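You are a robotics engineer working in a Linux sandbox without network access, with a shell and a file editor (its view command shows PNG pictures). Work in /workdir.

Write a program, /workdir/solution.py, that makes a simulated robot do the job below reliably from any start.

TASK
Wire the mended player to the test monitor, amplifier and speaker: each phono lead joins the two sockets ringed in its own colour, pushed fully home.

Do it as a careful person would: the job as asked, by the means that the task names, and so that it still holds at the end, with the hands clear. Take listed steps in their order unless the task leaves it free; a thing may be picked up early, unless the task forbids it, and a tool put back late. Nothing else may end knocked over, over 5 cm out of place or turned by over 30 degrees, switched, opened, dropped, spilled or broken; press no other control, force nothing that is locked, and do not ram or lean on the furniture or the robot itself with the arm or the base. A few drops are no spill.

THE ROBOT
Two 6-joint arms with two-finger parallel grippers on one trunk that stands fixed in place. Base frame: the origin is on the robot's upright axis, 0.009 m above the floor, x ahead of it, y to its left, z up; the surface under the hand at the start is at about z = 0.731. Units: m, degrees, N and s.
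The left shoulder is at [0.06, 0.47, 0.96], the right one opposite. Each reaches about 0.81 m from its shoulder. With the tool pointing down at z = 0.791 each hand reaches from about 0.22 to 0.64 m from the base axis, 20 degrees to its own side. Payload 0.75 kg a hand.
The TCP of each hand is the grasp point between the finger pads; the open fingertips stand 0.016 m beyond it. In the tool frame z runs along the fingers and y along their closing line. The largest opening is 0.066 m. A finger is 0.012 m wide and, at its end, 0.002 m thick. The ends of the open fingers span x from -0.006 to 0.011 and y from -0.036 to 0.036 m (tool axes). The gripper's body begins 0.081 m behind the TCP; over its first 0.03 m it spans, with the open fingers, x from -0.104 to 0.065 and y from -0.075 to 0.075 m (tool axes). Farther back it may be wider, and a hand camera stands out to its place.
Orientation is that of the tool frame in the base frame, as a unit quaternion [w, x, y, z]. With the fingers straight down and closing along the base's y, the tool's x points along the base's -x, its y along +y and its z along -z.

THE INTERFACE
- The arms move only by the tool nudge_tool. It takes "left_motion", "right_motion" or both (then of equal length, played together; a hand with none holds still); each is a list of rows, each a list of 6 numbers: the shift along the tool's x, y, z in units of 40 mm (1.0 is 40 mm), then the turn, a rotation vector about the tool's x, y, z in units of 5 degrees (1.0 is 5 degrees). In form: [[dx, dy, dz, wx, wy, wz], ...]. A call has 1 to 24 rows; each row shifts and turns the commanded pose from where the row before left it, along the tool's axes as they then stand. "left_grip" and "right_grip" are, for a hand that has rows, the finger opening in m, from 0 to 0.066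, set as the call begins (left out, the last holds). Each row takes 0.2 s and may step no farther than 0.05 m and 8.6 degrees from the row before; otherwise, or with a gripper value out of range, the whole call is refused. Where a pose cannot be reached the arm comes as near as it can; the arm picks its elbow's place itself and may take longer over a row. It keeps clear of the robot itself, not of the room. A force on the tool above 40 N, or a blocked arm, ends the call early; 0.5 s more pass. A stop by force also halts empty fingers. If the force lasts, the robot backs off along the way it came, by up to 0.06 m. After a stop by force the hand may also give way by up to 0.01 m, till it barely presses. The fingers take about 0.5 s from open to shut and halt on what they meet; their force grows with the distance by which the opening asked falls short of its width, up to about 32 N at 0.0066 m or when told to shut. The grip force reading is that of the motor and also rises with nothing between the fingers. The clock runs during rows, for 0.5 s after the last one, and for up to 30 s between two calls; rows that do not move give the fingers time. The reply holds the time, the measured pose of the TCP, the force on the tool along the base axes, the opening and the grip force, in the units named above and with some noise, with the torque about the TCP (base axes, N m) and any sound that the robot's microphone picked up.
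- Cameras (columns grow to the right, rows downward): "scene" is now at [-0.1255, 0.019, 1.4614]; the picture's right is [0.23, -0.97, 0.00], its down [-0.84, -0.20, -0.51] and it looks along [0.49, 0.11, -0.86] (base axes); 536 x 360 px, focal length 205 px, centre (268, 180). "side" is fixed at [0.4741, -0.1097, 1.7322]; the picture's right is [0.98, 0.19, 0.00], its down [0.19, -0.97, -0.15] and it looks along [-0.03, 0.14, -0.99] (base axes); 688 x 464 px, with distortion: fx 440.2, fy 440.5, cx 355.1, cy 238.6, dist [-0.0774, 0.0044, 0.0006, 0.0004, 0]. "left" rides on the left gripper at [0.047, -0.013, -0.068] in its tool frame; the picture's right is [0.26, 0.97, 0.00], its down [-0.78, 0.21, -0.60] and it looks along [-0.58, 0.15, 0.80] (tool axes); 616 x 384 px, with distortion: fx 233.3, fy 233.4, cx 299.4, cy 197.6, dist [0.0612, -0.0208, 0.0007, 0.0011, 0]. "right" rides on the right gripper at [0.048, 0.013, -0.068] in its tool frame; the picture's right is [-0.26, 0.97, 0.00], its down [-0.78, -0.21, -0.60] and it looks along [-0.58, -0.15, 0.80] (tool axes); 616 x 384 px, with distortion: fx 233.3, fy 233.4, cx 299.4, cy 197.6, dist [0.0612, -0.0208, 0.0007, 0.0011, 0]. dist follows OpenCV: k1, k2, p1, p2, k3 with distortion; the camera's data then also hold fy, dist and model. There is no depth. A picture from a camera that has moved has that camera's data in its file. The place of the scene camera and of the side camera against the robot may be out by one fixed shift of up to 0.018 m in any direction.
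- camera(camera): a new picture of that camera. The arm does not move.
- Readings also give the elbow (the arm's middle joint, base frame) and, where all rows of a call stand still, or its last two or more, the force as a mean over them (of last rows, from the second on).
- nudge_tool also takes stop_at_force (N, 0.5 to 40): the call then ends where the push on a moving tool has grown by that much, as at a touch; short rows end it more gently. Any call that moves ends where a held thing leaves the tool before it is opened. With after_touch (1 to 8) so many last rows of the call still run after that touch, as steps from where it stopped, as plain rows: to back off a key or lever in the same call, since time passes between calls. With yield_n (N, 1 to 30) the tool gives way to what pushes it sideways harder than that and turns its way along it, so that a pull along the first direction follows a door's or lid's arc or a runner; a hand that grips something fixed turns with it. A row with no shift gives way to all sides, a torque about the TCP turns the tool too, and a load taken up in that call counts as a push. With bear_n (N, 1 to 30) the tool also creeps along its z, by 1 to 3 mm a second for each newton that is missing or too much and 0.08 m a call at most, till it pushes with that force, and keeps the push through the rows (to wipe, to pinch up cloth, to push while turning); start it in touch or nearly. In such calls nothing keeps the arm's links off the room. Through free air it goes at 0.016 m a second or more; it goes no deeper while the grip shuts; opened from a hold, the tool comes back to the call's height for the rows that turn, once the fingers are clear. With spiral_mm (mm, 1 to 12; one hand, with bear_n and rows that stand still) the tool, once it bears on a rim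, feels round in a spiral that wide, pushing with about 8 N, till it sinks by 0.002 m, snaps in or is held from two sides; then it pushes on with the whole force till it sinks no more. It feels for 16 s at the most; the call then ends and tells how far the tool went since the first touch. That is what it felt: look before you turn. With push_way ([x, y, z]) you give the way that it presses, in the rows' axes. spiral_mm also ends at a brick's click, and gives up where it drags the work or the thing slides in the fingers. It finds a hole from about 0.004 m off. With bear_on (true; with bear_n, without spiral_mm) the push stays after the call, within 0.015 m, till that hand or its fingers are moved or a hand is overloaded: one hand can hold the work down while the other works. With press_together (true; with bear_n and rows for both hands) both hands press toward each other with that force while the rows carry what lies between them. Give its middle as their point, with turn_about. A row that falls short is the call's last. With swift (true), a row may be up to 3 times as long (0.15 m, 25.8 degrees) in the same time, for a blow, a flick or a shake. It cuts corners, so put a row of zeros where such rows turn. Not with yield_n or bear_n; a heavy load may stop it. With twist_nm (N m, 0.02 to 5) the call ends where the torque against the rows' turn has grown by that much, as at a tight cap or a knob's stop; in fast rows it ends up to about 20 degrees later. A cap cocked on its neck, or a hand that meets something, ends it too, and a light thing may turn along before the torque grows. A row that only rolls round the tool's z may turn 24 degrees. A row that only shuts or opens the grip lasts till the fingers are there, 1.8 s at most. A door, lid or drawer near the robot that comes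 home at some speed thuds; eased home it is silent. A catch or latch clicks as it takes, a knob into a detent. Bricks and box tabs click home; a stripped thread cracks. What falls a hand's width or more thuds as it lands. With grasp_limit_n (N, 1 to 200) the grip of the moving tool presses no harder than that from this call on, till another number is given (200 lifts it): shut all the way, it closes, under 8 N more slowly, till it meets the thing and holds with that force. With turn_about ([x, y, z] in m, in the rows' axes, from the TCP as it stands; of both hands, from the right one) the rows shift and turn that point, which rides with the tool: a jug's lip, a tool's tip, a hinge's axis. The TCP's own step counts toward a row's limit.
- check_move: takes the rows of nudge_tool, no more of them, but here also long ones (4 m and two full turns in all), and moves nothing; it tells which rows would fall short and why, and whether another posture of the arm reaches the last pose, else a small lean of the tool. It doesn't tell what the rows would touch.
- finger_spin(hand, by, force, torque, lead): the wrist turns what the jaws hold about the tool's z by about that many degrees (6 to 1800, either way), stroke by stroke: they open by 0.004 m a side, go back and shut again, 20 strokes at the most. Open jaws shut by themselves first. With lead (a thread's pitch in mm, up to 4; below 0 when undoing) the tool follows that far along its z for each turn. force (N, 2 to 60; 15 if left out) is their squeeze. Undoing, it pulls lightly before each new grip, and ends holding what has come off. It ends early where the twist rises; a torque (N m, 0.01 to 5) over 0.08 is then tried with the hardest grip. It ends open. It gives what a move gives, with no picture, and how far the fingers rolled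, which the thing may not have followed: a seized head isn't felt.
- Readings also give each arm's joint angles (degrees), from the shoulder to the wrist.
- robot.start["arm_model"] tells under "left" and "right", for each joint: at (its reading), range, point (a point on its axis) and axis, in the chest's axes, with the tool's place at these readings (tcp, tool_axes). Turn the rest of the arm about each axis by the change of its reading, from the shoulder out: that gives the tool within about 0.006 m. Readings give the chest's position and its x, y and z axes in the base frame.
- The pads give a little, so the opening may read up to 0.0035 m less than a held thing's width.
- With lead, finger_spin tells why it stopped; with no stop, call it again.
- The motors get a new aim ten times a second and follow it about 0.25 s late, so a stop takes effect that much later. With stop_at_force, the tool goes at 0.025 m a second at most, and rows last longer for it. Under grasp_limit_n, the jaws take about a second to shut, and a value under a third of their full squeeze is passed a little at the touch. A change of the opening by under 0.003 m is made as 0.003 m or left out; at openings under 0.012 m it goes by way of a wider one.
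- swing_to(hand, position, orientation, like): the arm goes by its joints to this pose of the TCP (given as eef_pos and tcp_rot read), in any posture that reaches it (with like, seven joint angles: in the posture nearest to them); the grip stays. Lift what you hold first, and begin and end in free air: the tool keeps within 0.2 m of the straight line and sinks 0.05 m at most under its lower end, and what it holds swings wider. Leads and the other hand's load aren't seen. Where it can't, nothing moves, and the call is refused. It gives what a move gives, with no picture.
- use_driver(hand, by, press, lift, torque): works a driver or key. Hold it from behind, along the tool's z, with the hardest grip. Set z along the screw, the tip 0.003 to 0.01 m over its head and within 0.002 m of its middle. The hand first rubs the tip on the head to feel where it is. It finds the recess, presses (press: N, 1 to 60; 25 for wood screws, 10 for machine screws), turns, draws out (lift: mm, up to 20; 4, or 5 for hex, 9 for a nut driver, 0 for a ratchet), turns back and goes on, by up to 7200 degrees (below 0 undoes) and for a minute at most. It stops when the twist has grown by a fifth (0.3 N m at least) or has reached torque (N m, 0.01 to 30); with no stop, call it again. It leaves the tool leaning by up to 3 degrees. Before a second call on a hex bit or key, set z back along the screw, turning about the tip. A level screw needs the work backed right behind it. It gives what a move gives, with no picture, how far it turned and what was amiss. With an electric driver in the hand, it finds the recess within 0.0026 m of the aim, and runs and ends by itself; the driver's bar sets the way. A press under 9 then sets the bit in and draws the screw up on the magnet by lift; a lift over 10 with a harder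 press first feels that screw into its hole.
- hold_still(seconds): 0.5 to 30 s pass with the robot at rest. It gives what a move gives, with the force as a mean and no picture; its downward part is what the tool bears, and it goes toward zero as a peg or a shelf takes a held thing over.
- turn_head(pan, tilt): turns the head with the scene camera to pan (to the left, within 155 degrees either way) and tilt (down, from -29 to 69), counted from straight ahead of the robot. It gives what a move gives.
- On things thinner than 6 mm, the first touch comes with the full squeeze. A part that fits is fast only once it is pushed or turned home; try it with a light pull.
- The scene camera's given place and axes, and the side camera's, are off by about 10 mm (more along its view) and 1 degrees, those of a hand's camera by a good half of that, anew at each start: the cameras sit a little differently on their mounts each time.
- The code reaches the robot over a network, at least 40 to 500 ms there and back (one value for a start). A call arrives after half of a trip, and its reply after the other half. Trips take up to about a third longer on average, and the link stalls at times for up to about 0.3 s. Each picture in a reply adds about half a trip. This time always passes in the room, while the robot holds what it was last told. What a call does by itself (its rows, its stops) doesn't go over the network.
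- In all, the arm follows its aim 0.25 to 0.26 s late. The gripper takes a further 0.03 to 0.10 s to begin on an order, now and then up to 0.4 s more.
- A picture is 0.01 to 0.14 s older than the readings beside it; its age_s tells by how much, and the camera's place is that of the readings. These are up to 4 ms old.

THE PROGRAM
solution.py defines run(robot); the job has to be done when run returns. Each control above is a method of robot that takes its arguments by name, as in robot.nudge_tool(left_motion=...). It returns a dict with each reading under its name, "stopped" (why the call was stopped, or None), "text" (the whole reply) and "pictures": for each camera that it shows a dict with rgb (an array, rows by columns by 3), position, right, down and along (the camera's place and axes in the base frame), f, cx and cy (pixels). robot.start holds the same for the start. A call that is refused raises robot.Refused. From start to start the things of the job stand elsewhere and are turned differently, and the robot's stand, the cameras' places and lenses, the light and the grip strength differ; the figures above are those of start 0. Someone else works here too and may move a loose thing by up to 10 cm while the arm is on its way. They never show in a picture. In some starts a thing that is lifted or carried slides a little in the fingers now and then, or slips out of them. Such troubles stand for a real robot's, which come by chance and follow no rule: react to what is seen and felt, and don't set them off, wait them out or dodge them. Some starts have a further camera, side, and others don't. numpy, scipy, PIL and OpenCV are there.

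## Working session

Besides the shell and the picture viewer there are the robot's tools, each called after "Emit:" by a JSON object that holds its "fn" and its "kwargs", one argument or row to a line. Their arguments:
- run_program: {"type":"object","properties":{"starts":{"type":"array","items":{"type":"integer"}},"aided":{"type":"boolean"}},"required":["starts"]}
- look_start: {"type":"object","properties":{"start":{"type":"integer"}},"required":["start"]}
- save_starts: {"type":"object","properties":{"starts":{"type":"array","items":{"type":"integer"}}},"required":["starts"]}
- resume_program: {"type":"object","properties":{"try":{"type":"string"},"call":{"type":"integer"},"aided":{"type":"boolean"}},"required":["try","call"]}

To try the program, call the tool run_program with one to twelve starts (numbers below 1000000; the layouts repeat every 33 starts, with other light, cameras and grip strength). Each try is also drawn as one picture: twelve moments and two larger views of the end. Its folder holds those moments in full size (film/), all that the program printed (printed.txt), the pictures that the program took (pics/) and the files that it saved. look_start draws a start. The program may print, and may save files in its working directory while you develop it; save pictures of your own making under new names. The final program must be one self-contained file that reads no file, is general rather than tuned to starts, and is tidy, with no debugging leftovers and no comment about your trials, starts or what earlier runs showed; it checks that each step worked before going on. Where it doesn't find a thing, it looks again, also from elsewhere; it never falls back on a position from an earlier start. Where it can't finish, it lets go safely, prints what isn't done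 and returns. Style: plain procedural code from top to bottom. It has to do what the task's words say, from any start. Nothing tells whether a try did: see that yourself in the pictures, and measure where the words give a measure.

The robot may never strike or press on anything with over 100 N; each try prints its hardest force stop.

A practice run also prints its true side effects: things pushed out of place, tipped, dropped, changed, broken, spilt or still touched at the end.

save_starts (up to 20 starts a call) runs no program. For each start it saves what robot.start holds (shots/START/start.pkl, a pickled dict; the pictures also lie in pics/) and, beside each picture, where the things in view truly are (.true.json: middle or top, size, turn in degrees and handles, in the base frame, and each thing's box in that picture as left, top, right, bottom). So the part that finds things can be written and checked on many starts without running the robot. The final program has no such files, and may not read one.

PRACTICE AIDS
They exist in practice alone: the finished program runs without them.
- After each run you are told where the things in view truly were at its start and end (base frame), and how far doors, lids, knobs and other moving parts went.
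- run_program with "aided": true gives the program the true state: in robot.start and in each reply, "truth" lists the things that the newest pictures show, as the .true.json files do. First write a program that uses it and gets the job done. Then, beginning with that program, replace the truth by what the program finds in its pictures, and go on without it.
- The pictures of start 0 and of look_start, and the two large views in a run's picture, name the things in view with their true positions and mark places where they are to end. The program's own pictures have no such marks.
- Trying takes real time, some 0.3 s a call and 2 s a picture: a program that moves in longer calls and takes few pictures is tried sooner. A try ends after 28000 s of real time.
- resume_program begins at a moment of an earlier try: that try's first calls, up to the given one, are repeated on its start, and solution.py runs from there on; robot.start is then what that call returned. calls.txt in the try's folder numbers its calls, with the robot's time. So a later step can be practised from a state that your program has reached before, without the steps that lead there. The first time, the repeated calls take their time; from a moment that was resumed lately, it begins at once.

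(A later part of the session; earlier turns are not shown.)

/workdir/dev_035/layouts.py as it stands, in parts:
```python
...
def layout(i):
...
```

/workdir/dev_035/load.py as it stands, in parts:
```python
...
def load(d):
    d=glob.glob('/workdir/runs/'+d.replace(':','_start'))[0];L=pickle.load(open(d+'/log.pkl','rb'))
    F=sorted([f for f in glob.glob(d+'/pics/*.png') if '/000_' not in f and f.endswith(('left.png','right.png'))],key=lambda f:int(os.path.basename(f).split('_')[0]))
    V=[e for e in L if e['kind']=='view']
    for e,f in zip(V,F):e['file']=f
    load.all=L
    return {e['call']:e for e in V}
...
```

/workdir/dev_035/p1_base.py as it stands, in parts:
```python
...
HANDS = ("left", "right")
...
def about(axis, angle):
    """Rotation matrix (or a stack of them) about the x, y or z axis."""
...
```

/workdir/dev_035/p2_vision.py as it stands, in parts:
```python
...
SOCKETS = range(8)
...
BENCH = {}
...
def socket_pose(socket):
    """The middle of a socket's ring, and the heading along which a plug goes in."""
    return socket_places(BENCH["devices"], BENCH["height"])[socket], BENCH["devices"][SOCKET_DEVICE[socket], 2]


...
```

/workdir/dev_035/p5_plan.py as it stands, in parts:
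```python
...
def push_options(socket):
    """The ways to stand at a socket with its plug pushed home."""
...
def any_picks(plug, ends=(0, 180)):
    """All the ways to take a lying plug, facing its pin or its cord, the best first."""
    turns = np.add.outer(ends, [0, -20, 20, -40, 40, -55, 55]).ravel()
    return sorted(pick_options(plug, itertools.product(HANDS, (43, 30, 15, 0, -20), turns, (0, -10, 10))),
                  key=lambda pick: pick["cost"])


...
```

```bash
cd /workdir && cat dev/p5_plan.py
```

```text
# ---------------------------------------------------------------- planning

# Leans of the fingers (degrees) with which a plug can be pushed in, and what each costs.
PUSH_LEANS = {35: 0.0, 43: 0.15, 27: 0.25}
# What it costs to lay a plug down elsewhere first.
DETOUR = 2.9
# The heights through which a trapped lead is drawn out; at the last it hangs free.
DRAW_RISES = np.arange(0.16, 0.57, 0.02)
# The picks and pushes that have failed, and the leads that were moved, snagged, drawn out or found propped up.
TRIED = {"picks": [], "pushes": [], "moves": [], "snags": [], "draws": [], "propped": []}


def heading_of(axis):
    return np.arctan2(axis[1], axis[0])


def tilt_of(plug):
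    """By how many degrees a plug points upward."""
    return np.degrees(np.arctan2(plug["axis"][2], length(plug["axis"][:2])))


def grip_pose(plug, lean, turn, roll):
    """The tool's pose round a lying plug, with the lowest corner of the fingers just off the mat."""
    centre, heading = plug["centre"] - 0.0025 * plug["axis"], heading_of(plug["axis"]) + np.radians(turn)
    axes = tool_axes(heading, lean, roll)
    lowest = ((finger_points(AJAR)[:, :4] - FINGERTIP) @ axes[2]).min()
    down = tool_axes(heading, 0, roll)[:, 2]
    return centre + (BARREL_RADIUS - 0.001 + lowest) * down - axes @ FINGERTIP, axes


def push_options(socket):
    """The ways to stand at a socket with its plug pushed home."""
    place, yaw = socket_pose(socket)
    options = []
    for hand, lean, roll in itertools.product(HANDS, PUSH_LEANS, (0, -12, 12, -24, 24)):
        axes = tool_axes(yaw, lean, roll)
        for cost, joints in reaches(hand, place - 0.016 * direction(yaw) - axes @ FINGERTIP, axes, AJAR):
            cost += PUSH_LEANS[lean] + abs(roll) / 40 + 0.4 * TRIED["pushes"].count((socket, hand, lean))
            options.append(dict(socket=socket, hand=hand, lean=lean, roll=roll, joints=joints, cost=cost))
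    return options


def failed_grips(plug):
    """The grips that have failed on a plug where it now lies."""
    return [grip for centre, grip in TRIED["picks"] if length(centre - plug["centre"]) < 0.02]


def pick_options(plug, grips, tilt=0.0):
    """The ways to take a lying plug. Fingers that come askew turn it into line as they shut."""
    options = []
    for hand, lean, turn, roll in grips:
        skew = abs((turn + 90) % 180 - 90)
        opening = NARROW + 0.00045 * skew
        for cost, joints in reaches(hand, *grip_pose(plug, lean + tilt, turn, roll), opening):
            cost += (skew / 35) ** 2 + abs(roll) / 12 + failed_grips(plug).count((hand, turn))
            options.append(dict(plug=plug, hand=hand, lean=lean, tilt=tilt, turn=turn, roll=roll, joints=joints,
                                opening=opening, cost=cost))
    return options


def any_picks(plug, ends=(0, 180)):
    """All the ways to take a lying plug, facing its pin or its cord, the best first."""
    turns = np.add.outer(ends, [0, -20, 20, -40, 40, -55, 55]).ravel()
    return sorted(pick_options(plug, itertools.product(HANDS, (43, 30, 15, 0, -20), turns, (0, -10, 10))),
                  key=lambda pick: pick["cost"])


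def direct_jobs(plug, pushes, turns=(0, -15, 15, -30, 30)):
    """The ways to take a plug straight to a socket, as (cost, pick, push).

    The fingers follow most of a propped plug's tilt, and the push makes up for the rest."""
    pushes = [push for push in pushes if SOCKET_COLOUR[push["socket"]] == plug["colour"]]
    grips = dict.fromkeys((push["hand"], push["lean"], turn, 0) for push in pushes for turn in turns)
    return [(pick["cost"] + push["cost"] + swing(pick["joints"], push["joints"]), pick, push)
            for pick in pick_options(plug, grips, 0.7 * tilt_of(plug)) for push in pushes
            if (pick["hand"], pick["lean"]) == (push["hand"], push["lean"])]


def covering(plug, plugs, centre, axis):
    """How many other lying plugs this one and its cord would come to cover from a new place."""
    bends = [centre + 0.02 * axis, centre - 0.09 * axis, plug["centre"] - 0.12 * plug["axis"]]
    cord = np.linspace(bends[:2], bends[1:], 20).reshape(-1, 3)
    return sum(np.clip(2 - length((cord - other["centre"])[:, :2]).min() / 0.022, 0, 1)
               for other in plugs if other is not plug)


def blocking(socket, plug):
    """From 0 to 1: how hard a lying plug will be to reach once this socket is filled."""
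    place, yaw = socket_pose(socket)
    return np.interp(length((place - 0.035 * direction(yaw) - plug["centre"])[:2]), [0.04, 0.07], [1, 0])


def burying(colour, plugs):
    """A cost for the other leads' plugs that will lie under the lead of this colour once it is plugged in."""
    ends = [socket for socket in SOCKETS if SOCKET_COLOUR[socket] == colour]
    left, right = (socket_pose(socket)[0][1] for socket in ends)
    return sum(0.5 * (right - 0.03 < plug["centre"][1] < left + 0.03) + 2 * max(blocking(end, plug) for end in ends)
               for plug in plugs if plug["colour"] != colour)


def pushes_for(plug, plugs, pushes):
    """The pushes that suit a plug, each made dearer by the trouble that it leaves to the lead's other end."""
    pushes = [push for push in pushes if SOCKET_COLOUR[push["socket"]] == plug["colour"]]
    others = [job for twin in plugs if twin is not plug for job in direct_jobs(twin, pushes)]
    left = [min([DETOUR + 0.5] + [cost for cost, _, other in others if other["socket"] != push["socket"]])
            for push in pushes]
    return [dict(push, cost=push["cost"] + trouble - min(left)) for push, trouble in zip(pushes, left)]


def free_spot(picks, plugs, pushes, near, berth=0.0):
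    """Where near this point to lay a plug so that it can be taken straight to a socket, as (cost, pick, spot)."""
    plug = picks[0]["plug"]
    clutter = BENCH["clutter"][length(BENCH["clutter"] - plug["centre"]) > 0.025]
    spots = []
    for out, along in itertools.product(np.arange(0.09, 0.24, 0.02), np.arange(-0.42, 0.24, 0.02)):
        centre = on_bench(out, along) + BARREL_RADIUS * UP
        room = np.min(length(clutter - centre), initial=0.035)
        if centre[0] > 0.25 and all(length(centre - seat) < 0.32 for seat in seats(plug["colour"])):
            for heading in np.radians(np.arange(-90, 91, 30)):
                cost = (5 * (1 - room / 0.035) + 3 * length(centre - near) + 50 * max(berth - out, 0)
                        + 0.25 * abs(wrap(heading - heading_of(plug["axis"])))
                        + 2 * covering(plug, plugs, centre, direction(heading)))
                spots.append((cost, dict(colour=plug["colour"], centre=centre, axis=direction(heading))))
    best = (np.inf, None, None)
    for cost, spot in sorted(spots, key=lambda entry: entry[0]):
        if cost + 0.6 + min(pick["cost"] for pick in picks) > best[0]:
            break
        onward = cheapest(direct_jobs(spot, pushes, turns=[0]))
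        if onward and onward[0] < DETOUR:
            for pick in picks:
                for lay in pick_options(spot, [(pick["hand"], pick["lean"], 180 * (pick["turn"] > 90), 0)]):
                    moving = pick["cost"] + lay["cost"] + 2 * swing(pick["joints"], lay["joints"])
                    best = cheapest([best, (cost + 1.5 * onward[0] + moving, pick, lay)])
    return best


def open_pushes():
    return [push for socket in SOCKETS if socket not in BENCH["filled"] for push in push_options(socket)]


def over_entry(hand, entry, rise):
    """The tool's pose this far up from where a cord runs under a device, and a little way out from it."""
    back = BENCH["row"][2] + np.pi
    tcp = entry + 0.03 * direction(back) + rise * direction(back, np.radians(77))
    return tcp, tool_axes(heading_of(tcp - SHOULDER[hand]), 10 + 80 * rise)


def cornered(plug):
    """Whether the fingers can't get round a plug. Next to a device one failed pick is enough to tell."""
    return len(failed_grips(plug)) > (gap_to_devices(plug["centre"]) > 0.05) or not any_picks(plug)


def from_side(entry):
    """Whether a cord runs under a tall device from the side. Lifted there, the narrow box would topple."""
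    asides = [abs((entry - [x, y, 0]) @ about("z", yaw))[1] for x, y, yaw in BENCH["devices"]]
    return any(0.003 < asides[device] - DEVICE_WIDTH[device] / 2 < 0.03 for device in TALL)


def choose_draw(plugs):
    """The pick for a lead that has to be drawn out, because it runs under a device or its other plug is cornered."""
    options = []
    for plug in plugs:
        moves, draws, snags = (TRIED[kind].count(plug["colour"]) for kind in ("moves", "draws", "snags"))
        twin = next((other for other in plugs if other is not plug and other["colour"] == plug["colour"]), None)
        caught = not moves or snags or not (twin or seats(plug["colour"]))
        if twin and twin["risky"] and plug["entry"] is None:
            plug.update(entry=twin["entry"], run=twin["run"] + 0.1)
        if twin and draws < 2 and cornered(twin):
            if plug["entry"] is None:
                plug["entry"] = twin["centre"]
        elif plug["entry"] is None or not caught or draws > 2:
            continue
        hands = [hand for hand in HANDS
                 if all(reaches(hand, *over_entry(hand, plug["entry"], rise), AJAR) for rise in DRAW_RISES[[0, -1]])]
        shorter = max(twin["run"] - plug["run"], 0) if twin else 0
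        options += [(pick["cost"] - pick["lean"] / 100 + 30 * shorter + 10 * plug["risky"], pick)
                    for pick in any_picks(plug, ends=[0]) if pick["hand"] in hands and len(failed_grips(plug)) < 2]
    return cheapest(options)[1] if options else None


def choose_job(plugs):
    """The next pick and where it leads: a push, or a better place to lie.

    A lead that is begun is finished first, and then comes the one that will bury the fewest plugs."""
    ranked, all_pushes = [], open_pushes()
    for plug in plugs:
        picks, pushes = any_picks(plug), pushes_for(plug, plugs, all_pushes)
        if not picks or not pushes:
            continue
        blocks = [sum(blocking(socket, other) for other in plugs if other is not plug) for socket in SOCKETS]
        covers = [2 * covering(plug, plugs, socket_pose(socket)[0], direction(0)) + 2 * blocks[socket]
                  for socket in SOCKETS]
        # A plug that is propped up is laid flat first, but only once, since its own cord may prop it up again.
        job = cheapest([(cost + covers[push["socket"]], pick, push) for cost, pick, push in direct_jobs(plug, pushes)
                        if cost < DETOUR + picks[0]["cost"]
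                        and (not plug["awkward"] or plug["colour"] in TRIED["propped"])])
        if job and blocks[job[2]["socket"]] > 0.9 and any(blocking(push["socket"], plug) > 0.9 for push in all_pushes):
            job = None
        rank = (burying(plug["colour"], plugs) - 2 * len(seats(plug["colour"])) + 3 * gap_to_devices(plug["centre"])
                + plug["crowded"] + len(failed_grips(plug)))
        ranked.append((rank + (covers[job[2]["socket"]] if job else 0.5), job, picks, pushes))
    for _, job, picks, pushes in sorted(ranked, key=lambda entry: entry[0]):
        if not job:
            varied = {(pick["hand"], pick["lean"], pick["turn"] > 90, pick["joints"][4] > 0): pick
                      for pick in picks[::-1] if pick["cost"] < picks[0]["cost"] + 1.5}
            job = free_spot(list(varied.values()), plugs, pushes, picks[0]["plug"]["centre"])
        if job[1]:
            return job[1:]
    return None, None
```

```bash
cd /workdir && sed -n '1,/^def put_back/p' dev/p7_task.py; cat dev/p4_moves.py
```

```text
# ------------------------------------------------------------------ the job

# Where a hand looks for the sockets, round by round: its x, its y to its own side, heading and lean.
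FIRST_LOOKS = (((0.3, 0.16, -60, 10), (0.3, 0.13, 0, 38), (0.3, 0.3, 0, 36)),
               ((0.34, 0.4, -10, 40), (0.34, 0.22, 20, 40), (0.34, 0.16, -25, 45)),
               ((0.28, 0.16, -40, 25), (0.28, 0.24, 0, 20), (0.32, 0.36, 25, 30)))
# Where it looks for plugs: how far from the robot to the devices (0 to 1), its y, heading and lean.
MAT_LOOKS = (((0.5, 0.1, -90, 0), (0.5, 0.24, -90, 0)),
             ((0.5, 0.05, 0, -10), (0.5, 0.2, 0, -10), (0.3, 0.42, 0, -10), (0.5, 0.38, -90, 0)),
             ((0, 0.04, -90, 0), (0, 0.18, -90, 0), (0, 0.32, -90, 0),
              (0.8, 0.42, 0, 10), (0.8, 0.26, 0, 10), (0.8, 0.1, 0, 10)))


def look_from(robot, hand, poses):
    """A picture from one of these poses, as a list that is empty if none can be reached."""
    return [take_picture(robot, hand)] if go_to(robot, hand, poses) else []


def look_at_mat(robot, hand, looks):
    """Pictures from these places over the mat, each from as low as the hand can be there."""
    views = []
    for share, y, heading, lean in looks:
        x, axes = 0.28 + share * (BENCH["row"][0] - 0.36), tool_axes(np.radians(heading * SIDE[hand]), lean)
        views += look_from(robot, hand, [([x, y * SIDE[hand], z], axes) for z in (0.89, 0.92, 0.95)])
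    return views


def look_toward(robot, hand, socket, turn, lean, back, up):
    """A picture of a socket from a little way off, as a list like that of look_from."""
    place, yaw = socket_pose(socket)
    heading = yaw + np.radians(turn * SIDE[hand])
    stands = [place - (back + more) * direction(heading) + (up + more) * UP for more in (0, 0.02, 0.04)]
    return look_from(robot, hand, [(stand, tool_axes(heading, lean)) for stand in stands])


def look_at_devices(robot, hand, swivel=0):
    """Pictures of the sockets on a hand's own side of the bench."""
    stands = ((swivel, 45, 0.1, 0.07), (swivel, 35, 0.08, 0.07), (swivel - 45, 30, 0.13, 0.09))
    return [view for socket, stand in zip(SOCKETS[::SIDE[hand]], stands)
            for view in look_toward(robot, hand, socket, *stand)]


def get_ready(robot):
    """Set up what is known of the arms and the bench before anything has been seen."""
    for hand in HANDS:
        arm, picture = ARM[hand], robot.start["pictures"][hand]
        arm.update(errors=np.zeros(12), pin=FINGERTIP, snaps=0, snagged=False)
        restart_command(hand, robot.start)
        mount = (picture["position"] - arm["tcp"]) @ arm["axes"], arm["axes"].T @ picture_axes(picture)
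        arm.update(given_mount=mount, mount=mount)
    # Till they have been seen, the arms keep clear of a row of devices that stands as near as it can.
    BENCH.update({"devices": np.c_[np.full(4, 0.42), DEVICE_PLACE, np.zeros(4)], "row": np.array([0.42, 0, 0]),
                  "height": 0.78, "table": 0.74, "filled": {}, "at work": None})


def survey(robot):
    """Find the sockets, and calibrate the cameras and the arms on them. False if the devices aren't found."""
    views = {hand: [] for hand in HANDS}

    def rings():
        return [ring for hand in HANDS for view in views[hand] for ring in find_rings(view)]

    for looks in FIRST_LOOKS:
        for hand in sorted(HANDS, key=lambda hand: abs(ARM[hand]["tcp"][1])):
            for x, y, heading, lean in looks:
                axes = tool_axes(np.radians(heading * SIDE[hand]), lean)
                views[hand] += look_from(robot, hand, [([x, y * SIDE[hand], 0.94], axes)])
            fit_mount(hand, views[hand])
        if guess_bench(rings()):
            break
    else:
        return False
    calibrate(rings(), 0.08)
    calibrate(rings(), 0.04)
    for swivel in (0, 20, -20):
        for hand in HANDS:
            take_turn(robot, hand)
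            views[hand] += look_at_devices(robot, hand, swivel) + look_at_mat(robot, hand, MAT_LOOKS[0])
            fit_mount(hand, views[hand])
        found = {SOCKET_DEVICE[socket] for _, socket in calibrate(rings(), 0.04)}
        for h in HANDS: DEBUG(h, len(views[h]), ARM[h]['errors'] * np.repeat([57.3, 57.3, 1000, 57.3], 3), (ARM[h]['mount'][0] - ARM[h]['given_mount'][0]) * 1000)
        if len(found) == len(DEVICE_NAMES):
            return True
    return False


def distinct(sightings, wanted):
    """The first of these sightings that are of different plugs, up to the wanted number of each colour."""
    plugs = []
    for plug in sightings:
        gaps = [length(plug["centre"] - other["centre"]) for other in plugs if other["colour"] == plug["colour"]]
        if len(gaps) < wanted[plug["colour"]] and min(gaps, default=1) > 0.014:
            plugs.append(plug)
    return plugs


def scan(robot, views):
    """Add to these views from one place after another till every loose plug has been seen."""
    wanted = collections.Counter(SOCKET_COLOUR[socket] for socket in SOCKETS if socket not in BENCH["filled"])
    first, second = sorted(HANDS, key=lambda hand: hand != BENCH["at work"])
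    sightings = [plug for view in views for plug in find_plugs(view, wanted)]
    for stage, hand in enumerate((first, second, second, first, first, second)):
        take_turn(robot, hand)
        fresh = look_at_mat(robot, hand, MAT_LOOKS[stage // 2])
        views += fresh
        follow_devices(views)
        sightings += [plug for view in fresh for plug in find_plugs(view, wanted)]
        sightings.sort(key=lambda plug: plug["doubt"])
        # Where a pick has failed, the plug may not lie flat as one picture makes it seem.
        plugs = distinct([plug for plug in sightings if not failed_grips(plug)], wanted)
        if stage in (3, 5):
            for colour in (wanted - collections.Counter(plug["colour"] for plug in plugs)).elements():
                plugs += search_space(views, colour, plugs, 0.12 if stage == 3 else 0)
        if len(plugs) == wanted.total() and (stage or BENCH["filled"]):
            break
    plugs, top, grid = distinct(plugs + sightings, wanted), top_view(views), mat_grid(0.003)
    cords = np.max([thin_image(top, colour, 9) for colour in COLOURS], 0) > 0.08
    BENCH["clutter"] = grid[cords & (gap_to_devices(grid) > 0.01)][::2]
    for plug in plugs:
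        plug["entry"], plug["run"] = cord_entry(top, plug)
        plug["risky"] = plug["entry"] is not None and from_side(plug["entry"])
    DEBUG("scan", len(plugs), "of", wanted.total(), " ".join("%s(%.0f,%.0f,%.0f%s%s%s)" % (p["colour"][0], *p["centre"][:2] * 1000, heading_of(p["axis"]) * 57.3, " c%.1f" % p["crowded"] if p["crowded"] > 0.05 else "", " u%.2f" % p["run"] if p["run"] < 0.4 else "", " A" * p["awkward"]) for p in plugs))
    return plugs


def put_back(robot, plugs, pick):


# ------------------------------------------------------- moving among things

# Corners of the gripper's body in the tool frame: bracket, finger rail, camera and motor.
GRIPPER = np.array([[x, y * side, z] for side in (-1, 0, 1) for x, y, z in (
    (-0.062, 0.022, -0.081), (-0.100, 0.022, -0.096), (-0.111, 0.022, -0.117), (-0.075, 0.022, -0.140),
    (-0.022, 0.075, -0.070), (0.028, 0.075, -0.070), (-0.022, 0.075, -0.100), (0.028, 0.075, -0.100),
    (-0.026, 0.058, -0.070), (0.030, 0.058, -0.070), (0.003, 0.075, -0.070), (0.003, 0.075, -0.100),
    (-0.035, 0.040, -0.070), (0.035, 0.040, -0.070), (-0.035, 0.040, -0.100), (0.035, 0.040, -0.100),
    (0.047, 0.022, -0.060), (0.066, 0.022, -0.076), (0.060, 0.022, -0.095),
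    (-0.030, 0.030, -0.140), (0.030, 0.030, -0.140), (-0.035, 0.035, -0.180), (0.035, 0.035, -0.180))])
PLATE = (np.array([-0.1, 0, 0.803]), 0.0, np.array([0.29, 0.8, 0.031]))
# The side wall's place along the row of devices.
WALL_PLACE = -0.7


def on_bench(out, along):
    """The point of the mat this far out from the row of devices and this far along it."""
    x, y, yaw = BENCH["row"]
    return [x, y, BENCH["table"]] + about("z", yaw) @ [-out, along, 0]


def gap(points):
    """Distance from the robot's own plate, the side wall, the devices and the plugs already in them."""
    boxes = [PLATE, (on_bench(0, WALL_PLACE - 1), BENCH["row"][2], np.ones(3))]
    for (x, y, yaw), width, height in zip(BENCH["devices"], DEVICE_WIDTH, DEVICE_HEIGHT):
        boxes.append(([x, y, BENCH["table"]] + 0.1 * direction(yaw), yaw, [0.1, width / 2, height]))
    for socket in BENCH["filled"]:
        place, yaw = socket_pose(socket)
        boxes.append((place - 0.025 * direction(yaw), yaw, [0.025, 0.006, 0.006]))
    beyond = np.array([abs((points - middle) @ about("z", yaw)) - half for middle, yaw, half in boxes])
    return np.min(length(np.maximum(beyond, 0)) + np.minimum(beyond.max(-1), 0), 0)


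def clearances(hand, joints, opening, shift=0):
    """How far points of the arm stay from everything; the fingers alone may reach down to the mat."""
    elbow, wrist, tcp, axes = chain(hand, joints)
    in_tool = np.vstack([GRIPPER, *finger_points(opening), ARM[hand]["pin"]])
    points = tcp[..., None, :] + in_tool @ np.swapaxes(axes, -1, -2) + shift
    above = points[..., 2] - BENCH["table"] + 0.02 * (np.arange(len(in_tool)) >= len(GRIPPER))
    forearm = gap(np.linspace(wrist, elbow, 8, axis=-2) + shift) - 0.04
    return np.concatenate([np.minimum(gap(points), above), forearm], -1)


def moved(hand, joints, tcp, axes):
    """The joint angles near these that put the tool at this pose."""
    for _ in range(8):
        now_tcp, now_axes = forward(hand, joints)
        step = joint_step(hand, joints, tcp - now_tcp, to_rotvec(axes @ now_axes.T))
        joints = np.clip(joints + step / max(1, 4 * abs(step).max()), JOINT_MIN, JOINT_MAX)
    return joints


def glide(hand, start, goal):
    """Joint angles that take the TCP along a straight line; the forearm rolls while the wrist is bent."""
    ends = forward(hand, np.array([start, goal]))[0]
    count = 2 + int(max(length(ends[1] - ends[0]) / 0.025, abs(goal - start).max() / 0.1))
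    path, line = np.linspace(start, goal, count), np.linspace(*ends, count)
    progress = np.cumsum(np.r_[0, np.clip(abs(path[1:, 4] + path[:-1, 4]), 0.1, 0.6) ** 2])
    path += np.outer((progress / progress[-1] - np.linspace(0, 1, count)) * (goal - start)[3], [0, 0, 0, 1, 0, -1])
    for _ in range(5):
        tcp = forward(hand, path[:, None] + 1e-5 * np.eye(4, 6) * [1, 1, 1, 0, 0, 0])[0]
        slopes = (tcp[:, :3] - tcp[:, 3:]) / 1e-5
        path[:, :3] += np.linalg.solve(slopes @ np.swapaxes(slopes, 1, 2) + 0.002 * np.eye(3),
                                       slopes @ (line - tcp[:, 3])[..., None])[..., 0]
        path = np.clip(path, np.minimum(JOINT_MIN, start), np.maximum(JOINT_MAX, start))
    return path


def route(hand, goal, opening):
    """Aims for the motors that lead to a posture, no higher and no farther back than need be.

    The path is laid out in the angles as they read, since by those the robot finds its way through a straight wrist."""
    offsets, shift = ARM[hand]["errors"][:6], ARM[hand]["errors"][6:9]
    start, goal = ARM[hand]["angles"] + offsets, shifted(hand, goal - offsets, -shift) + offsets
    wanted = clearances(hand, np.array([start, goal]), opening, shift).min(0).clip(max=0.035)
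    tried = []
    for rise, back in ((0, 0), (0.04, 0), (0.04, 0.04), (0.08, 0), (0.08, 0.07), (0.14, 0), (0.14, 0.1), (0.22, 0.06)):
        stops = [start, goal]
        if rise:
            for joints in (start, goal):
                tcp, axes = forward(hand, joints)
                via = [max(tcp[0] - back, min(tcp[0], 0.28)), tcp[1], max(tcp[2], BENCH["table"] + 0.05 + rise)]
                stops.insert(-1, moved(hand, joints, np.array(via), axes))
        path = np.vstack([glide(hand, a, b)[1:] for a, b in zip(stops, stops[1:])])
        tried.append((np.max((wanted - clearances(hand, path, opening, shift)) / wanted.clip(0.005)), path))
        if tried[-1][0] < 0.3:
            break
    if min(t[0] for t in tried) > 0.3: DEBUG("route", hand, [round(t[0], 2) for t in tried], np.degrees(goal).round())
    return shifted(hand, cheapest(tried)[1] - offsets, shift)


def tugged(hand):
    """Whether something holds the hand back. The soft first joint shows even a pull too weak to drag a device."""
    arm = ARM[hand]
    return (abs(arm["aim"] - arm["joints"])[0] > 0.04 or length(lag(hand) * [1, 1, 2]) > 0.045
            or length(arm["force"]) > 25)


def carry(robot, hand, aims):
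    """Take a held plug through these angles in short legs, giving up if its cord holds it back."""
    arm = ARM[hand]
    for first in range(0, len(aims), 2):
        done = drive(robot, hand, aims[first:first + 2], pause=7 * (first + 2 >= len(aims)))
        KEEP('leg', hand=hand)
        if done and tugged(hand):
            drive(robot, hand, [], pause=6)
            KEEP('leg2', hand=hand)
        if arm["blocked"] or tugged(hand):
            DEBUG(" snag", np.degrees(arm["aim"] - arm["joints"])[:3], arm["force"]); take_picture(robot, hand)
            arm["snagged"] = True
            ease_off(robot, hand)
        if arm["snagged"] or not done:
            return False
    return True


def travel(robot, hand, goal, grip=None, wary=True):
    """Go to this posture and come to rest there, starting afresh if a move is cut short."""
    arm = ARM[hand]
    holding, arm["snagged"] = wary and grip is None and SHUT < arm["opening"] < OVERFULL, False
    for _ in range(3):
        aims = route(hand, goal, max(arm["opening"], grip or 0))
        if carry(robot, hand, aims) if holding else drive(robot, hand, aims, grip, pause=7):
            if abs(true_joints(hand) - goal).max() > 0.1: DEBUG("off posture", np.degrees(true_joints(hand)), np.degrees(goal))
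            return True
        if arm["snagged"] or holding and arm["opening"] < SHUT:
            break
    return False


def reaches(hand, tcp, axes, opening):
    """The free postures for this pose, each with a cost for being cramped, near a limit or straight-wristed."""
    found = []
    for joints in postures(hand, tcp, axes):
        room = clearances(hand, joints, opening).min()
        margin = np.minimum(joints - JOINT_MIN, JOINT_MAX - joints).min()
        if room > 0.004:
            shortfalls = np.maximum(1 - np.array([room / 0.015, margin / 0.3, abs(joints[4]) / 0.35]), 0)
            found.append((shortfalls @ [3, 1.5, 2], joints))
    return found


def swing(start, goal):
    """A cost for the way between two postures, higher if it passes through a straight wrist."""
    change = goal - start
    return 0.1 * (length(change) + abs(change[3] + change[5])) + 0.5 * (start[4] * goal[4] < 0)


def go_to(robot, hand, poses):
    """Travel to the easiest of these poses, favouring the first, and open wide there. False if none can be reached."""
    options = [(cost + swing(true_joints(hand), joints) + 0.2 * rank, joints)
               for rank, (tcp, axes) in enumerate(poses) for cost, joints in reaches(hand, np.array(tcp), axes, WIDE)]
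    if not options or not travel(robot, hand, cheapest(options)[1]):
        return False
    # In free air a large lag can only mean that the command has been lost track of.
    if length(lag(hand)) > 0.013 and clearances(hand, true_joints(hand), WIDE).min() > 0.03:
        restart_command(hand, robot.hold_still(seconds=1))
        DEBUG(" resync")
    return ARM[hand]["opening"] > WIDE - 0.003 or drive(robot, hand, [], WIDE, pause=2)


def park(robot, hand):
    """Lift a hand clear of the work, on its own side."""
    places = ((0.3, 1.0), (0.3, 1.03), (0.33, 1.07))
    go_to(robot, hand, [([x, 0.4 * SIDE[hand], z], tool_axes(0, 15)) for x, z in places])


def take_turn(robot, hand):
    """Only one arm works over the bench at a time."""
    if BENCH["at work"] not in (hand, None):
        park(robot, BENCH["at work"])
    BENCH["at work"] = hand


def step_to(robot, hand, tcp, axes, gain=1.0, stride=0.006):
    """A short straight move by what the tool is still off this pose."""
    joints = true_joints(hand)
    (now_tcp, now_axes), (model_tcp, model_axes) = tool_pose(hand), forward(hand, joints)
    change = moved(hand, joints, model_tcp + tcp - now_tcp, axes @ now_axes.T @ model_axes) - joints
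    count = 1 + int(length(tcp - now_tcp) / stride)
    return drive(robot, hand, ARM[hand]["aim"] + gain * np.outer(np.arange(1, count + 1) / count, change), pause=2)


def settle(robot, hand, tcp, axes, tolerance, rounds=6):
    """Creep up to a pose till the TCP is within the tolerance. False if something is in the way."""
    first_lag = lag(hand)
    for _ in range(rounds):
        off = length(tcp - tool_pose(hand)[0])
        if off < tolerance:
            break
        step_to(robot, hand, tcp, axes, max(0.5, 1 - 0.001 / off))
        if ARM[hand]["blocked"] or length(lag(hand) - first_lag) > 0.013:
            DEBUG(" settle held back", (lag(hand) - first_lag) * 1000, off * 1000)
            return False
    return True
```

```bash
cd /workdir && sed -n '1,/^def picture_axes/p' dev/p2_vision.py | head -40; grep -n "^def " dev/p2_vision.py dev/p3_plugs.py dev/p6_handling.py | sed 's/dev\///; s/\.py//' | cut -c1-90 | paste -sd' ' | fold -w 4000; python3 - <<'E'
import re
src=''.join(open(f'/workdir/dev/{p}.py').read() for p in('p2_vision','p3_plugs'))
for f in('take_picture','camera_pose','find_rings','ring_position','socket_pose','guess_bench','calibrate','mat_grid'):
    m=re.search(r'^def %s\(.*?(?=^def |^# ---|\Z)'%f,src,re.S|re.M);print(m.group(0).rstrip()+'\n')
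E
```

```text
# ---------------------------------------------------------------- pictures

# The bench from left to right: each device's place along the row, its width and its height.
DEVICE_NAMES = ("monitor", "player", "amplifier", "speaker")
DEVICE_PLACE = np.array([0.235, 0.0, -0.255, -0.450])
DEVICE_WIDTH = np.array([0.170, 0.260, 0.220, 0.130])
DEVICE_HEIGHT = np.array([0.193, 0.069, 0.087, 0.203])
# The monitor and the speaker are tall enough to topple; they and their sockets come first and last.
TALL = (0, -1)
COLOURS = ("yellow", "white", "red", "blue")
# The sockets: colour, device and distance to the left of the middle of its front.
SOCKETS = range(8)
SOCKET_COLOUR = ("yellow", "yellow", "white", "red", "white", "red", "blue", "blue")
SOCKET_DEVICE = np.array([0, 1, 1, 1, 2, 2, 2, 3])
SOCKET_OFFSET = np.array([-0.035, 0.075, -0.015, -0.075, 0.070, 0.010, -0.070, 0.010])
SOCKET_HEIGHT, RING_RADIUS = 0.037, 0.0115
BENCH = {}


def take_picture(robot, hand):
    """A hand camera's picture, scaled to the brightness of the mat, with the arm's readings."""
    arm = ARM[hand]
    picture = robot.camera(camera=hand)["pictures"][hand]
    rgb = picture["rgb"].astype(np.float32)
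    red, green, blue = cv2.split(rgb)
    mat = (green > 1.15 * red) & (green > 0.95 * blue) & (green > 45)
    axes = picture_axes(picture) @ arm["given_mount"][1].T
    return dict(hand=hand, joints=arm["joints"], opening=arm["opening"], axes=axes,
                tcp=picture["position"] - axes @ arm["given_mount"][0],
                rgb=rgb / np.median(green[mat] if mat.mean() > 0.02 else green),
                lens=np.array([[picture["f"], 0, picture["cx"]],
                               [0, picture.get("fy", picture["f"]), picture["cy"]], [0, 0, 1.0]]),
                distortion=np.array(picture.get("dist", np.zeros(5)), float))


def picture_axes(picture):
p2_vision:22:def take_picture(robot, hand): p2_vision:38:def picture_axes(picture): p2_vision:42:def camera_pose(view): p2_vision:49:def pixels(view, camera, points): p2_vision:59:def rays(view, points): p2_vision:65:def sample(image, points): p2_vision:69:def strength(rgb, colour): p2_vision:82:def find_edges(image, points, normals, reach): p2_vision:95:def finger_outline(opening): p2_vision:105:def fit_mount(hand, views): p2_vision:130:def ellipse_points(ellipse): p2_vision:138:def ring_outline(image, contour): p2_vision:155:def find_rings(view): p2_vision:172:def ring_position(ring): p2_vision:180:def ring_misfit(position, axes, sights, centre, yaw): p2_vision:192:def ring_pose(ring): p2_vision:202:def socket_places(devices, height): p2_vision:207:def socket_pose(socket): p2_vision:212:def device_pose(socket, place, yaw): p2_vision:217:def match_rings(rings, places, tolerance): p2_vision:227:def guess_bench(rings): p2_vision:241:def calibrate(rings, tolerance): p2_vision:277:def follow_devices(views): p3_plugs:18:def finger_points(opening): p3_plugs:26:def visible(view): p3_plugs:39:def colour_image(view,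 colour): p3_plugs:46:def edge_image(view, colour): p3_plugs:54:def barrel_outline(eye, centre, axis): p3_plugs:72:def fit_plug(shots, plug, spread, reaches=(0.003, 0.002, 0.001)): p3_plugs:105:def plug_frame(axis): p3_plugs:111:def gap_to_devices(points): p3_plugs:120:def mat_grid(height): p3_plugs:126:def thin_image(view, colour, size=41): p3_plugs:131:def seats(colour): p3_plugs:137:def behind_seated(eye, colour, point): p3_plugs:142:def probe(image, view, plug, offsets): p3_plugs:148:def tail_score(view, plug): p3_plugs:157:def colour_of(view, plug): p3_plugs:164:def on_mat(view, plug): p3_plugs:170:def crowding(view, plug): p3_plugs:177:def find_plugs(view, colours): p3_plugs:204:def fit_in_space(shots, colour, centre): p3_plugs:214:def barrel_votes(view, colour, points): p3_plugs:225:def search_space(views, colour, known, least_tail): p3_plugs:252:def fit_socket(shots, socket, place, swivel=0.001): p3_plugs:294:def top_view(views): p3_plugs:306:def sample_top(image, points): p3_plugs:310:def cord_entry(top, plug): p6_handling:5:def way_out(hand, joints, opening): p6_handling:13:def measure_lying(views, plug, within): p6_handling:28:def in_room(view, held): p6_handling:34:def measure_held(view, held): p6_handling:47:def well_held(held, lean): p6_handling:54:def let_go(robot, hand, opening=AJAR): p6_handling:61:def fitting_pose(pick, plug): p6_handling:76:def close_in(robot, pick): p6_handling:102:def pick_up(robot, pick): p6_handling:125:def go_over(robot, spot, wary=True): p6_handling:132:def lay_down(robot, pick, spot, height): p6_handling:149:def ring_moved(view, socket): p6_handling:158:def draw_out(robot, hand, plug): p6_handling:193:def push_pose(push, place, held, short): p6_handling:201:def posture_at(push, place, held, offset): p6_handling:209:def views_round(robot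, push, place, held, offsets): p6_handling:220:def line_up(robot, push, held): p6_handling:252:def push_home(robot, hand, home, way): p6_handling:296:def look_at_socket(view, socket, swivel=0.1): p6_handling:330:def grip_in_socket(robot, socket, proud): p6_handling:349:def press_in(robot, socket, proud): p6_handling:366:def plug_in(robot, push, held):
def take_picture(robot, hand):
    """A hand camera's picture, scaled to the brightness of the mat, with the arm's readings."""
    arm = ARM[hand]
    picture = robot.camera(camera=hand)["pictures"][hand]
    rgb = picture["rgb"].astype(np.float32)
    red, green, blue = cv2.split(rgb)
    mat = (green > 1.15 * red) & (green > 0.95 * blue) & (green > 45)
    axes = picture_axes(picture) @ arm["given_mount"][1].T
    return dict(hand=hand, joints=arm["joints"], opening=arm["opening"], axes=axes,
                tcp=picture["position"] - axes @ arm["given_mount"][0],
                rgb=rgb / np.median(green[mat] if mat.mean() > 0.02 else green),
                lens=np.array([[picture["f"], 0, picture["cx"]],
                               [0, picture.get("fy", picture["f"]), picture["cy"]], [0, 0, 1.0]]),
                distortion=np.array(picture.get("dist", np.zeros(5)), float))

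def camera_pose(view):
    """The true position and axes of the camera that took this picture."""
    arm = ARM[view["hand"]]
    tcp, axes = corrected(view["hand"], arm["errors"], view["joints"], view["tcp"], view["axes"])
    return tcp + axes @ arm["mount"][0], axes @ arm["mount"][1]

def find_rings(view):
    """The coloured socket rings in a picture, as lines of sight to their outlines."""
    if "rings" in view:
        return view["rings"]
    rings = view["rings"] = []
    readings = {key: view[key] for key in ("hand", "joints", "tcp", "axes")}
    for colour in COLOURS:
        image, middles = strength(view["rgb"], colour), []
        for level in (0.9, 0.65, 0.45, 0.3, 0.2, 0.12):
            for contour in cv2.findContours(np.uint8(image > level), cv2.RETR_LIST, cv2.CHAIN_APPROX_NONE)[0]:
                outline = ring_outline(image, contour)
                if outline is not None and all(length(outline.mean(0) - middle) > 5 for middle in middles):
                    middles.append(outline.mean(0))
                    rings.append(dict(colour=colour, view=readings, rays=rays(view, outline)))
    return rings

def ring_position(ring):
    """A ring's rough place, from its direction and apparent size."""
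    position, axes = camera_pose(ring["view"])
    sights = unit(ring["rays"])
    spread = np.sqrt(2 * np.linalg.eigvalsh(np.cov(sights.T, bias=True))[-1])
    return position + axes @ unit(sights.mean(0)) * RING_RADIUS / spread

def socket_pose(socket):
    """The middle of a socket's ring, and the heading along which a plug goes in."""
    return socket_places(BENCH["devices"], BENCH["height"])[socket], BENCH["devices"][SOCKET_DEVICE[socket], 2]

def guess_bench(rings):
    """Place a straight row of devices where it explains the most rings. False if they show too few sockets."""
    row = np.c_[np.zeros(4), DEVICE_PLACE, np.zeros(4)]
    guesses = [(row + (ring_position(ring) - place) * [1, 1, 0], ring_position(ring)[2])
               for ring in rings for place, colour in zip(socket_places(row, 0), SOCKET_COLOUR)
               if colour == ring["colour"]]
    best = max(guesses, default=None, key=lambda guess: sum(
        len(match_rings(rings, socket_places(*guess), tolerance)) for tolerance in (0.04, 0.07)))
    if not best or len({socket for _, socket in match_rings(rings, socket_places(*best), 0.08)}) < 5:
        return False
    BENCH["devices"], BENCH["height"] = best
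    return True

def calibrate(rings, tolerance):
    """Fit the devices' places and both arms' joint offsets to all the rings seen. Gives the matches."""
    pairs = match_rings(rings, socket_places(BENCH["devices"], BENCH["height"]), tolerance)
    seen = {hand: [np.array(column) for column in zip(*[
        (ring["view"]["joints"], ring["view"]["tcp"], ring["view"]["axes"], ring["rays"], socket)
        for ring, socket in pairs if ring["view"]["hand"] == hand])] for hand in HANDS}
    arm_spread = np.r_[np.radians([1, 0.6, 0.6, 2.5, 2.5, 2.5]), 0.004, 0.004, 0.002, 0.01, 0.01, 0.01]
    row_spread = np.array([[0.02, 0.02, 0.15], [1, 1, 1], [0.002, 0.002, 0.005], [0.02, 0.02, 0.15]])

    def misfit(x, exact):
        devices, arms = x[:12].reshape(4, 3), x[13:].reshape(2, -1)
        in_row = (devices - devices[1]) @ about("z", devices[1, 2]) - np.outer(DEVICE_PLACE, [0, 1, 0])
        # The readings are about right with the tool pointing down, so their shift makes up for the wrist's offset.
        parts = [(arms - np.outer(WRIST_TO_TCP * arms[:, 4], np.eye(12)[6])) / arm_spread, in_row / row_spread]
        for hand, arm in zip(HANDS, arms):
            if seen[hand]:
                joints, tcp, axes, sights, sockets = seen[hand]
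                tcp, axes = corrected(hand, arm, joints, tcp, axes)
                position, axes = tcp + axes @ ARM[hand]["mount"][0], axes @ ARM[hand]["mount"][1]
                centres = socket_places(devices, x[12])[sockets]
                if exact:
                    parts.append(ring_misfit(position, axes, sights, centres, devices[SOCKET_DEVICE[sockets], 2]) / 4)
                else:
                    parts.append(200 * (unit((centres - position)[:, None] @ axes)[:, 0] - unit(sights.mean(1))))
        return np.concatenate([part.ravel() for part in parts])

    x = np.concatenate([BENCH["devices"].ravel(), [BENCH["height"]]] + [ARM[hand]["errors"] for hand in HANDS])
    for exact, loss, scale in ((False, "soft_l1", 2), (True, "soft_l1", 2), (True, "cauchy", 0.7)):
        x = least_squares(misfit, x, args=(exact,), loss=loss, f_scale=scale, x_scale="jac", max_nfev=30).x
    BENCH.update(devices=x[:12].reshape(4, 3), row=x[3:6].copy(), height=x[12], table=x[12] - SOCKET_HEIGHT)
    for hand, arm in zip(HANDS, x[13:].reshape(2, -1)):
        ARM[hand]["errors"] = arm
    DEBUG("calibrate", len(rings), len(pairs), np.sqrt(np.mean(misfit(x, True)[36:] ** 2)))
    return pairs

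def mat_grid(height):
    """Points over the free part of the bench, at this height above it."""
    x, y = MAT_CORNER[:, None, None] + MAT_STEP * np.mgrid[:280, :600]
    return np.stack([x, y, 0 * x + BENCH["table"] + height], -1)
```

```bash
cd /workdir && cat dev/load.py | head -20; cat > dev/stands.py <<'E'
# stand(layout, (x,y,deg)) -> BENCH from the truth as seen from that stand; gives the plugs
exec(open('/workdir/dev/layouts.py').read())
def stand(i,st=(0,0,0)):
    P=layout(i);R=about('z',np.radians(st[2]));t=np.array([st[0]/100,st[1]/100,0])
    D=BENCH['devices'];yaw=D[:,2]-np.radians(st[2]);D[:]=(D*[1,1,0]-t)@R;D[:,2]=yaw
    BENCH.update(row=D[1].copy(),filled={},clutter=np.zeros((0,3)))
    for p in P:p.update(centre=(p['centre']-t)@R,axis=p['axis']@R,awkward=False)
    return P
E
cat > tmp/s1.py <<'E'
exec(open('/workdir/dev/load.py').read());exec(open('/workdir/dev/stands.py').read())
for l,st in ((6,(0,0,0)),(6,(-5,5,0)),(6,(7,25,-45)),(25,(-7,25,0)),(25,(-7,-25,0)),(21,(7,-35,45)),(21,(5,-25,45)),(21,(10,0,0)),(18,(-10,0,0))):
    P=stand(l,st);print(l,st)
    for s in SOCKETS:
        o=push_options(s);t=''
        for h in HANDS:
            b=min([p for p in o if p['hand']==h],key=lambda p:p['cost'],default=None)
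            if b:t+=' | %s %d/%d c%.1f %s'%(h[0],b['lean'],b['roll'],b['cost'],np.degrees(b['joints']).round().astype(int))
        if not o or min(p['cost'] for p in o)>0.8 or st[2]==-45:print('  ',s,socket_pose(s)[0][:2].round(2),t)
    print('   picks',[round(any_picks(p)[0]['cost'],1) if any_picks(p) else None for p in P])
E
python3 tmp/s1.py | sed 's/np.float64//g'
```

```text
# exec(open('dev/load.py').read()); E=load('007_start0') -> {call id: entry}; v=use(E[id]) restores ARM/BENCH and gives the view
import pickle,glob,os,sys,time
for _f in sorted(glob.glob('/workdir/dev/p[0-9]*.py')):exec(open(_f).read())
exec(open('/workdir/tmp/plot.py').read())
np.set_printoptions(precision=2,suppress=True,linewidth=200)
DEBUG=KEEP=lambda *a,**k:0
def load(d):
    d=glob.glob('/workdir/runs/'+d.replace(':','_start'))[0];L=pickle.load(open(d+'/log.pkl','rb'))
    F=sorted([f for f in glob.glob(d+'/pics/*.png') if '/000_' not in f and f.endswith(('left.png','right.png'))],key=lambda f:int(os.path.basename(f).split('_')[0]))
    V=[e for e in L if e['kind']=='view']
    for e,f in zip(V,F):e['file']=f
    load.all=L
    return {e['call']:e for e in V}
def use(e,state=None):
    st=state or e
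    for h in HANDS:ARM[h].clear();ARM[h].update(st['arm'][h])
    BENCH.clear();BENCH.update(st['bench']);BENCH['devices']=BENCH['devices'].copy();BENCH.setdefault('row',BENCH['devices'][1].copy())
    raw=cv2.imread(e['file']);return dict(e['view'],rgb=np.float32(raw[:,:,::-1]*e['scale']),raw=raw)
def crop(v,c=None,size=160,zoom=2,marks=(),text=''):
    c=np.round(pixels(v,ARM[v['hand']]['mount'],np.array([0.004,0,0.0135])) if c is None else c)
6 (0, 0, 0)
   2 [ 0.5  -0.04]  | l 35/-24 c1.4 [-54  52  69  35  22 -84] | r 35/0 c0.8 [ 55  52  66 140 -50 -96]
   picks [(0.0), (0.0), (0.0), (0.0), (0.0), (0.3), (3.0), (0.8)]
6 (-5, 5, 0)
   1 [ 0.56 -0.  ]  | l 43/-12 c1.6 [-51  57  62  48  31 -86] | r 35/24 c1.7 [ 49  55  64 -36  27  89]
   picks [(0.0), (0.0), (0.0), (0.0), (0.0), (0.3), (1.2), (0.0)]
6 (7, 25, -45)
   0 [0.36 0.26]  | l 43/0 c0.7 [ -61   32  115 -130  -59   39]
   1 [0.45 0.17]  | l 35/0 c0.6 [ -53   43   85   41   61 -116] | r 43/24 c2.7 [57 66 45 13 22 17]
   2 [0.51 0.1 ]  | l 35/-12 c1.2 [ -53   53   66   43   59 -119] | r 43/0 c1.8 [ 55  62  50 -22  28  31]
   3 [0.55 0.05]  | l 35/-24 c2.0 [ -53   59   55   47   54 -125] | r 43/0 c1.5 [ 49  59  56 -16  23  21]
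   4 [ 0.62 -0.03]  | r 43/0 c1.4 [38 58 59  5 21 -6]
   5 [ 0.66 -0.07]  | r 43/0 c1.5 [ 31  59  56  15  23 -20]
   6 [ 0.71 -0.14]  | r 43/0 c1.9 [ 24  64  46  23  30 -32]
   7 [ 0.78 -0.22] 
   picks [(0.0), (0.0), (0.4), (0.9), (1.2), (2.1), (0.0), (0.0)]
25 (-7, 25, 0)
   0 [0.55 0.05]  | l 43/-12 c1.0 [ -51   51   73   57   35 -103] | r 43/24 c2.0 [ 53  58  60 -48  24  95]
   1 [ 0.58 -0.08]  | r 43/0 c0.8 [ 46  51  71 -52  35  80]
   4 [ 0.6  -0.34]  | r 35/-12 c0.9 [ 22  35 100 -58  23  64]
   5 [ 0.6 -0.4]  | r 27/0 c0.9 [ 9 34 98 -6 21  9]
   6 [ 0.61 -0.48]  | r 27/0 c0.9 [ -2  34  98   7  21 -12]
   7 [ 0.61 -0.59]  | r 43/12 c1.0 [-22  37 101  81  26 -92]
   picks [(0.0), (0.0), (0.0), (0.0), (0.3), (2.1), (0.0), (0.0)]
25 (-7, -25, 0)
   0 [0.55 0.55]  | l 43/-12 c1.0 [ 16  27 123  55 -20 -53]
   1 [0.58 0.42]  | l 35/12 c0.9 [-14  31 108  67  21 -74]
   2 [0.59 0.33]  | l 35/0 c0.9 [-21  33 103  52  18 -71]
   5 [0.6 0.1]  | l 35/-12 c0.9 [-40  50  70  33  31 -72]
   6 [0.61 0.02]  | l 35/-24 c1.9 [-43  58  56  25  28 -73] | r 43/24 c2.5 [ 47  63  48 -34  26  78]
   7 [ 0.61 -0.09]  | r 43/12 c1.1 [ 40  51  72 -49  22  81]
   picks [(0.0), (0.0), (0.0), (0.0), (0.3), (2.5), (0.0), (0.0)]
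21 (7, -35, 45)
   0 [0.68 0.15]  | l 43/0 c1.2 [-22  56  61 -38  28  54]
   1 [0.6  0.06]  | l 43/0 c0.9 [-34  51  70 -33  19  43]
   6 [ 0.3  -0.21]  | l 35/-12 c2.0 [-72  62  45   6  36 -31] | r 35/-12 c0.9 [ 65  35 101 -28  72 126]
   7 [ 0.21 -0.27] 
   picks [(0.0), (0.0), (0.5), (1.4), (0.0), (0.3), (0.0), (0.0)]
21 (5, -25, 45)
   0 [0.62 0.06]  | l 43/0 c1.0 [-33  53  66 -29  21  38]
   1 [ 0.55 -0.03]  | l 35/0 c1.2 [-45  56  56  -4  33   7] | r 27/24 c2.9 [ 53  66  38 145 -64 -60]
   2 [ 0.48 -0.09]  | l 43/0 c1.2 [-54  53  66  12  18 -16] | r 35/24 c1.2 [ 58  49  75 -50  57 143]
   5 [ 0.3  -0.24]  | l 43/-24 c2.6 [-71  65  45  -3  22 -29] | r 35/-12 c0.9 [ 63  31 108 150 -68 -54]
   6 [ 0.24 -0.29] 
   7 [ 0.15 -0.35] 
   picks [(0.0), (0.0), (0.0), (0.5), (0.0), (0.0), (1.6), (0.3)]
21 (10, 0, 0)
   6 [ 0.33 -0.28]  | r 35/0 c0.8 [ 55  13 145 -86  30 139]
   7 [ 0.3  -0.39] 
   picks [None, (5.8), (1.3), (0.8), (1.3), (1.4), None, (5.2)]
18 (-10, 0, 0)
   1 [0.64 0.17]  | l 43/0 c0.9 [-37  52  68  51  37 -79]
   2 [0.65 0.08]  | l 43/-24 c2.0 [-39  58  61  46  22 -92]
   3 [0.66 0.02] 
   4 [ 0.67 -0.09]  | r 43/12 c1.8 [ 36  59  56 -29  25  56]
   5 [ 0.68 -0.15]  | r 43/0 c1.2 [ 33  56  62 -40  29  57]
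   7 [ 0.7  -0.34]  | r 43/-12 c1.1 [ 17  46  82 -59  19  57]
   picks [(0.0), (0.1), (1.3), (1.7), (0.3), (1.6), (0.0), (0.0)]
```

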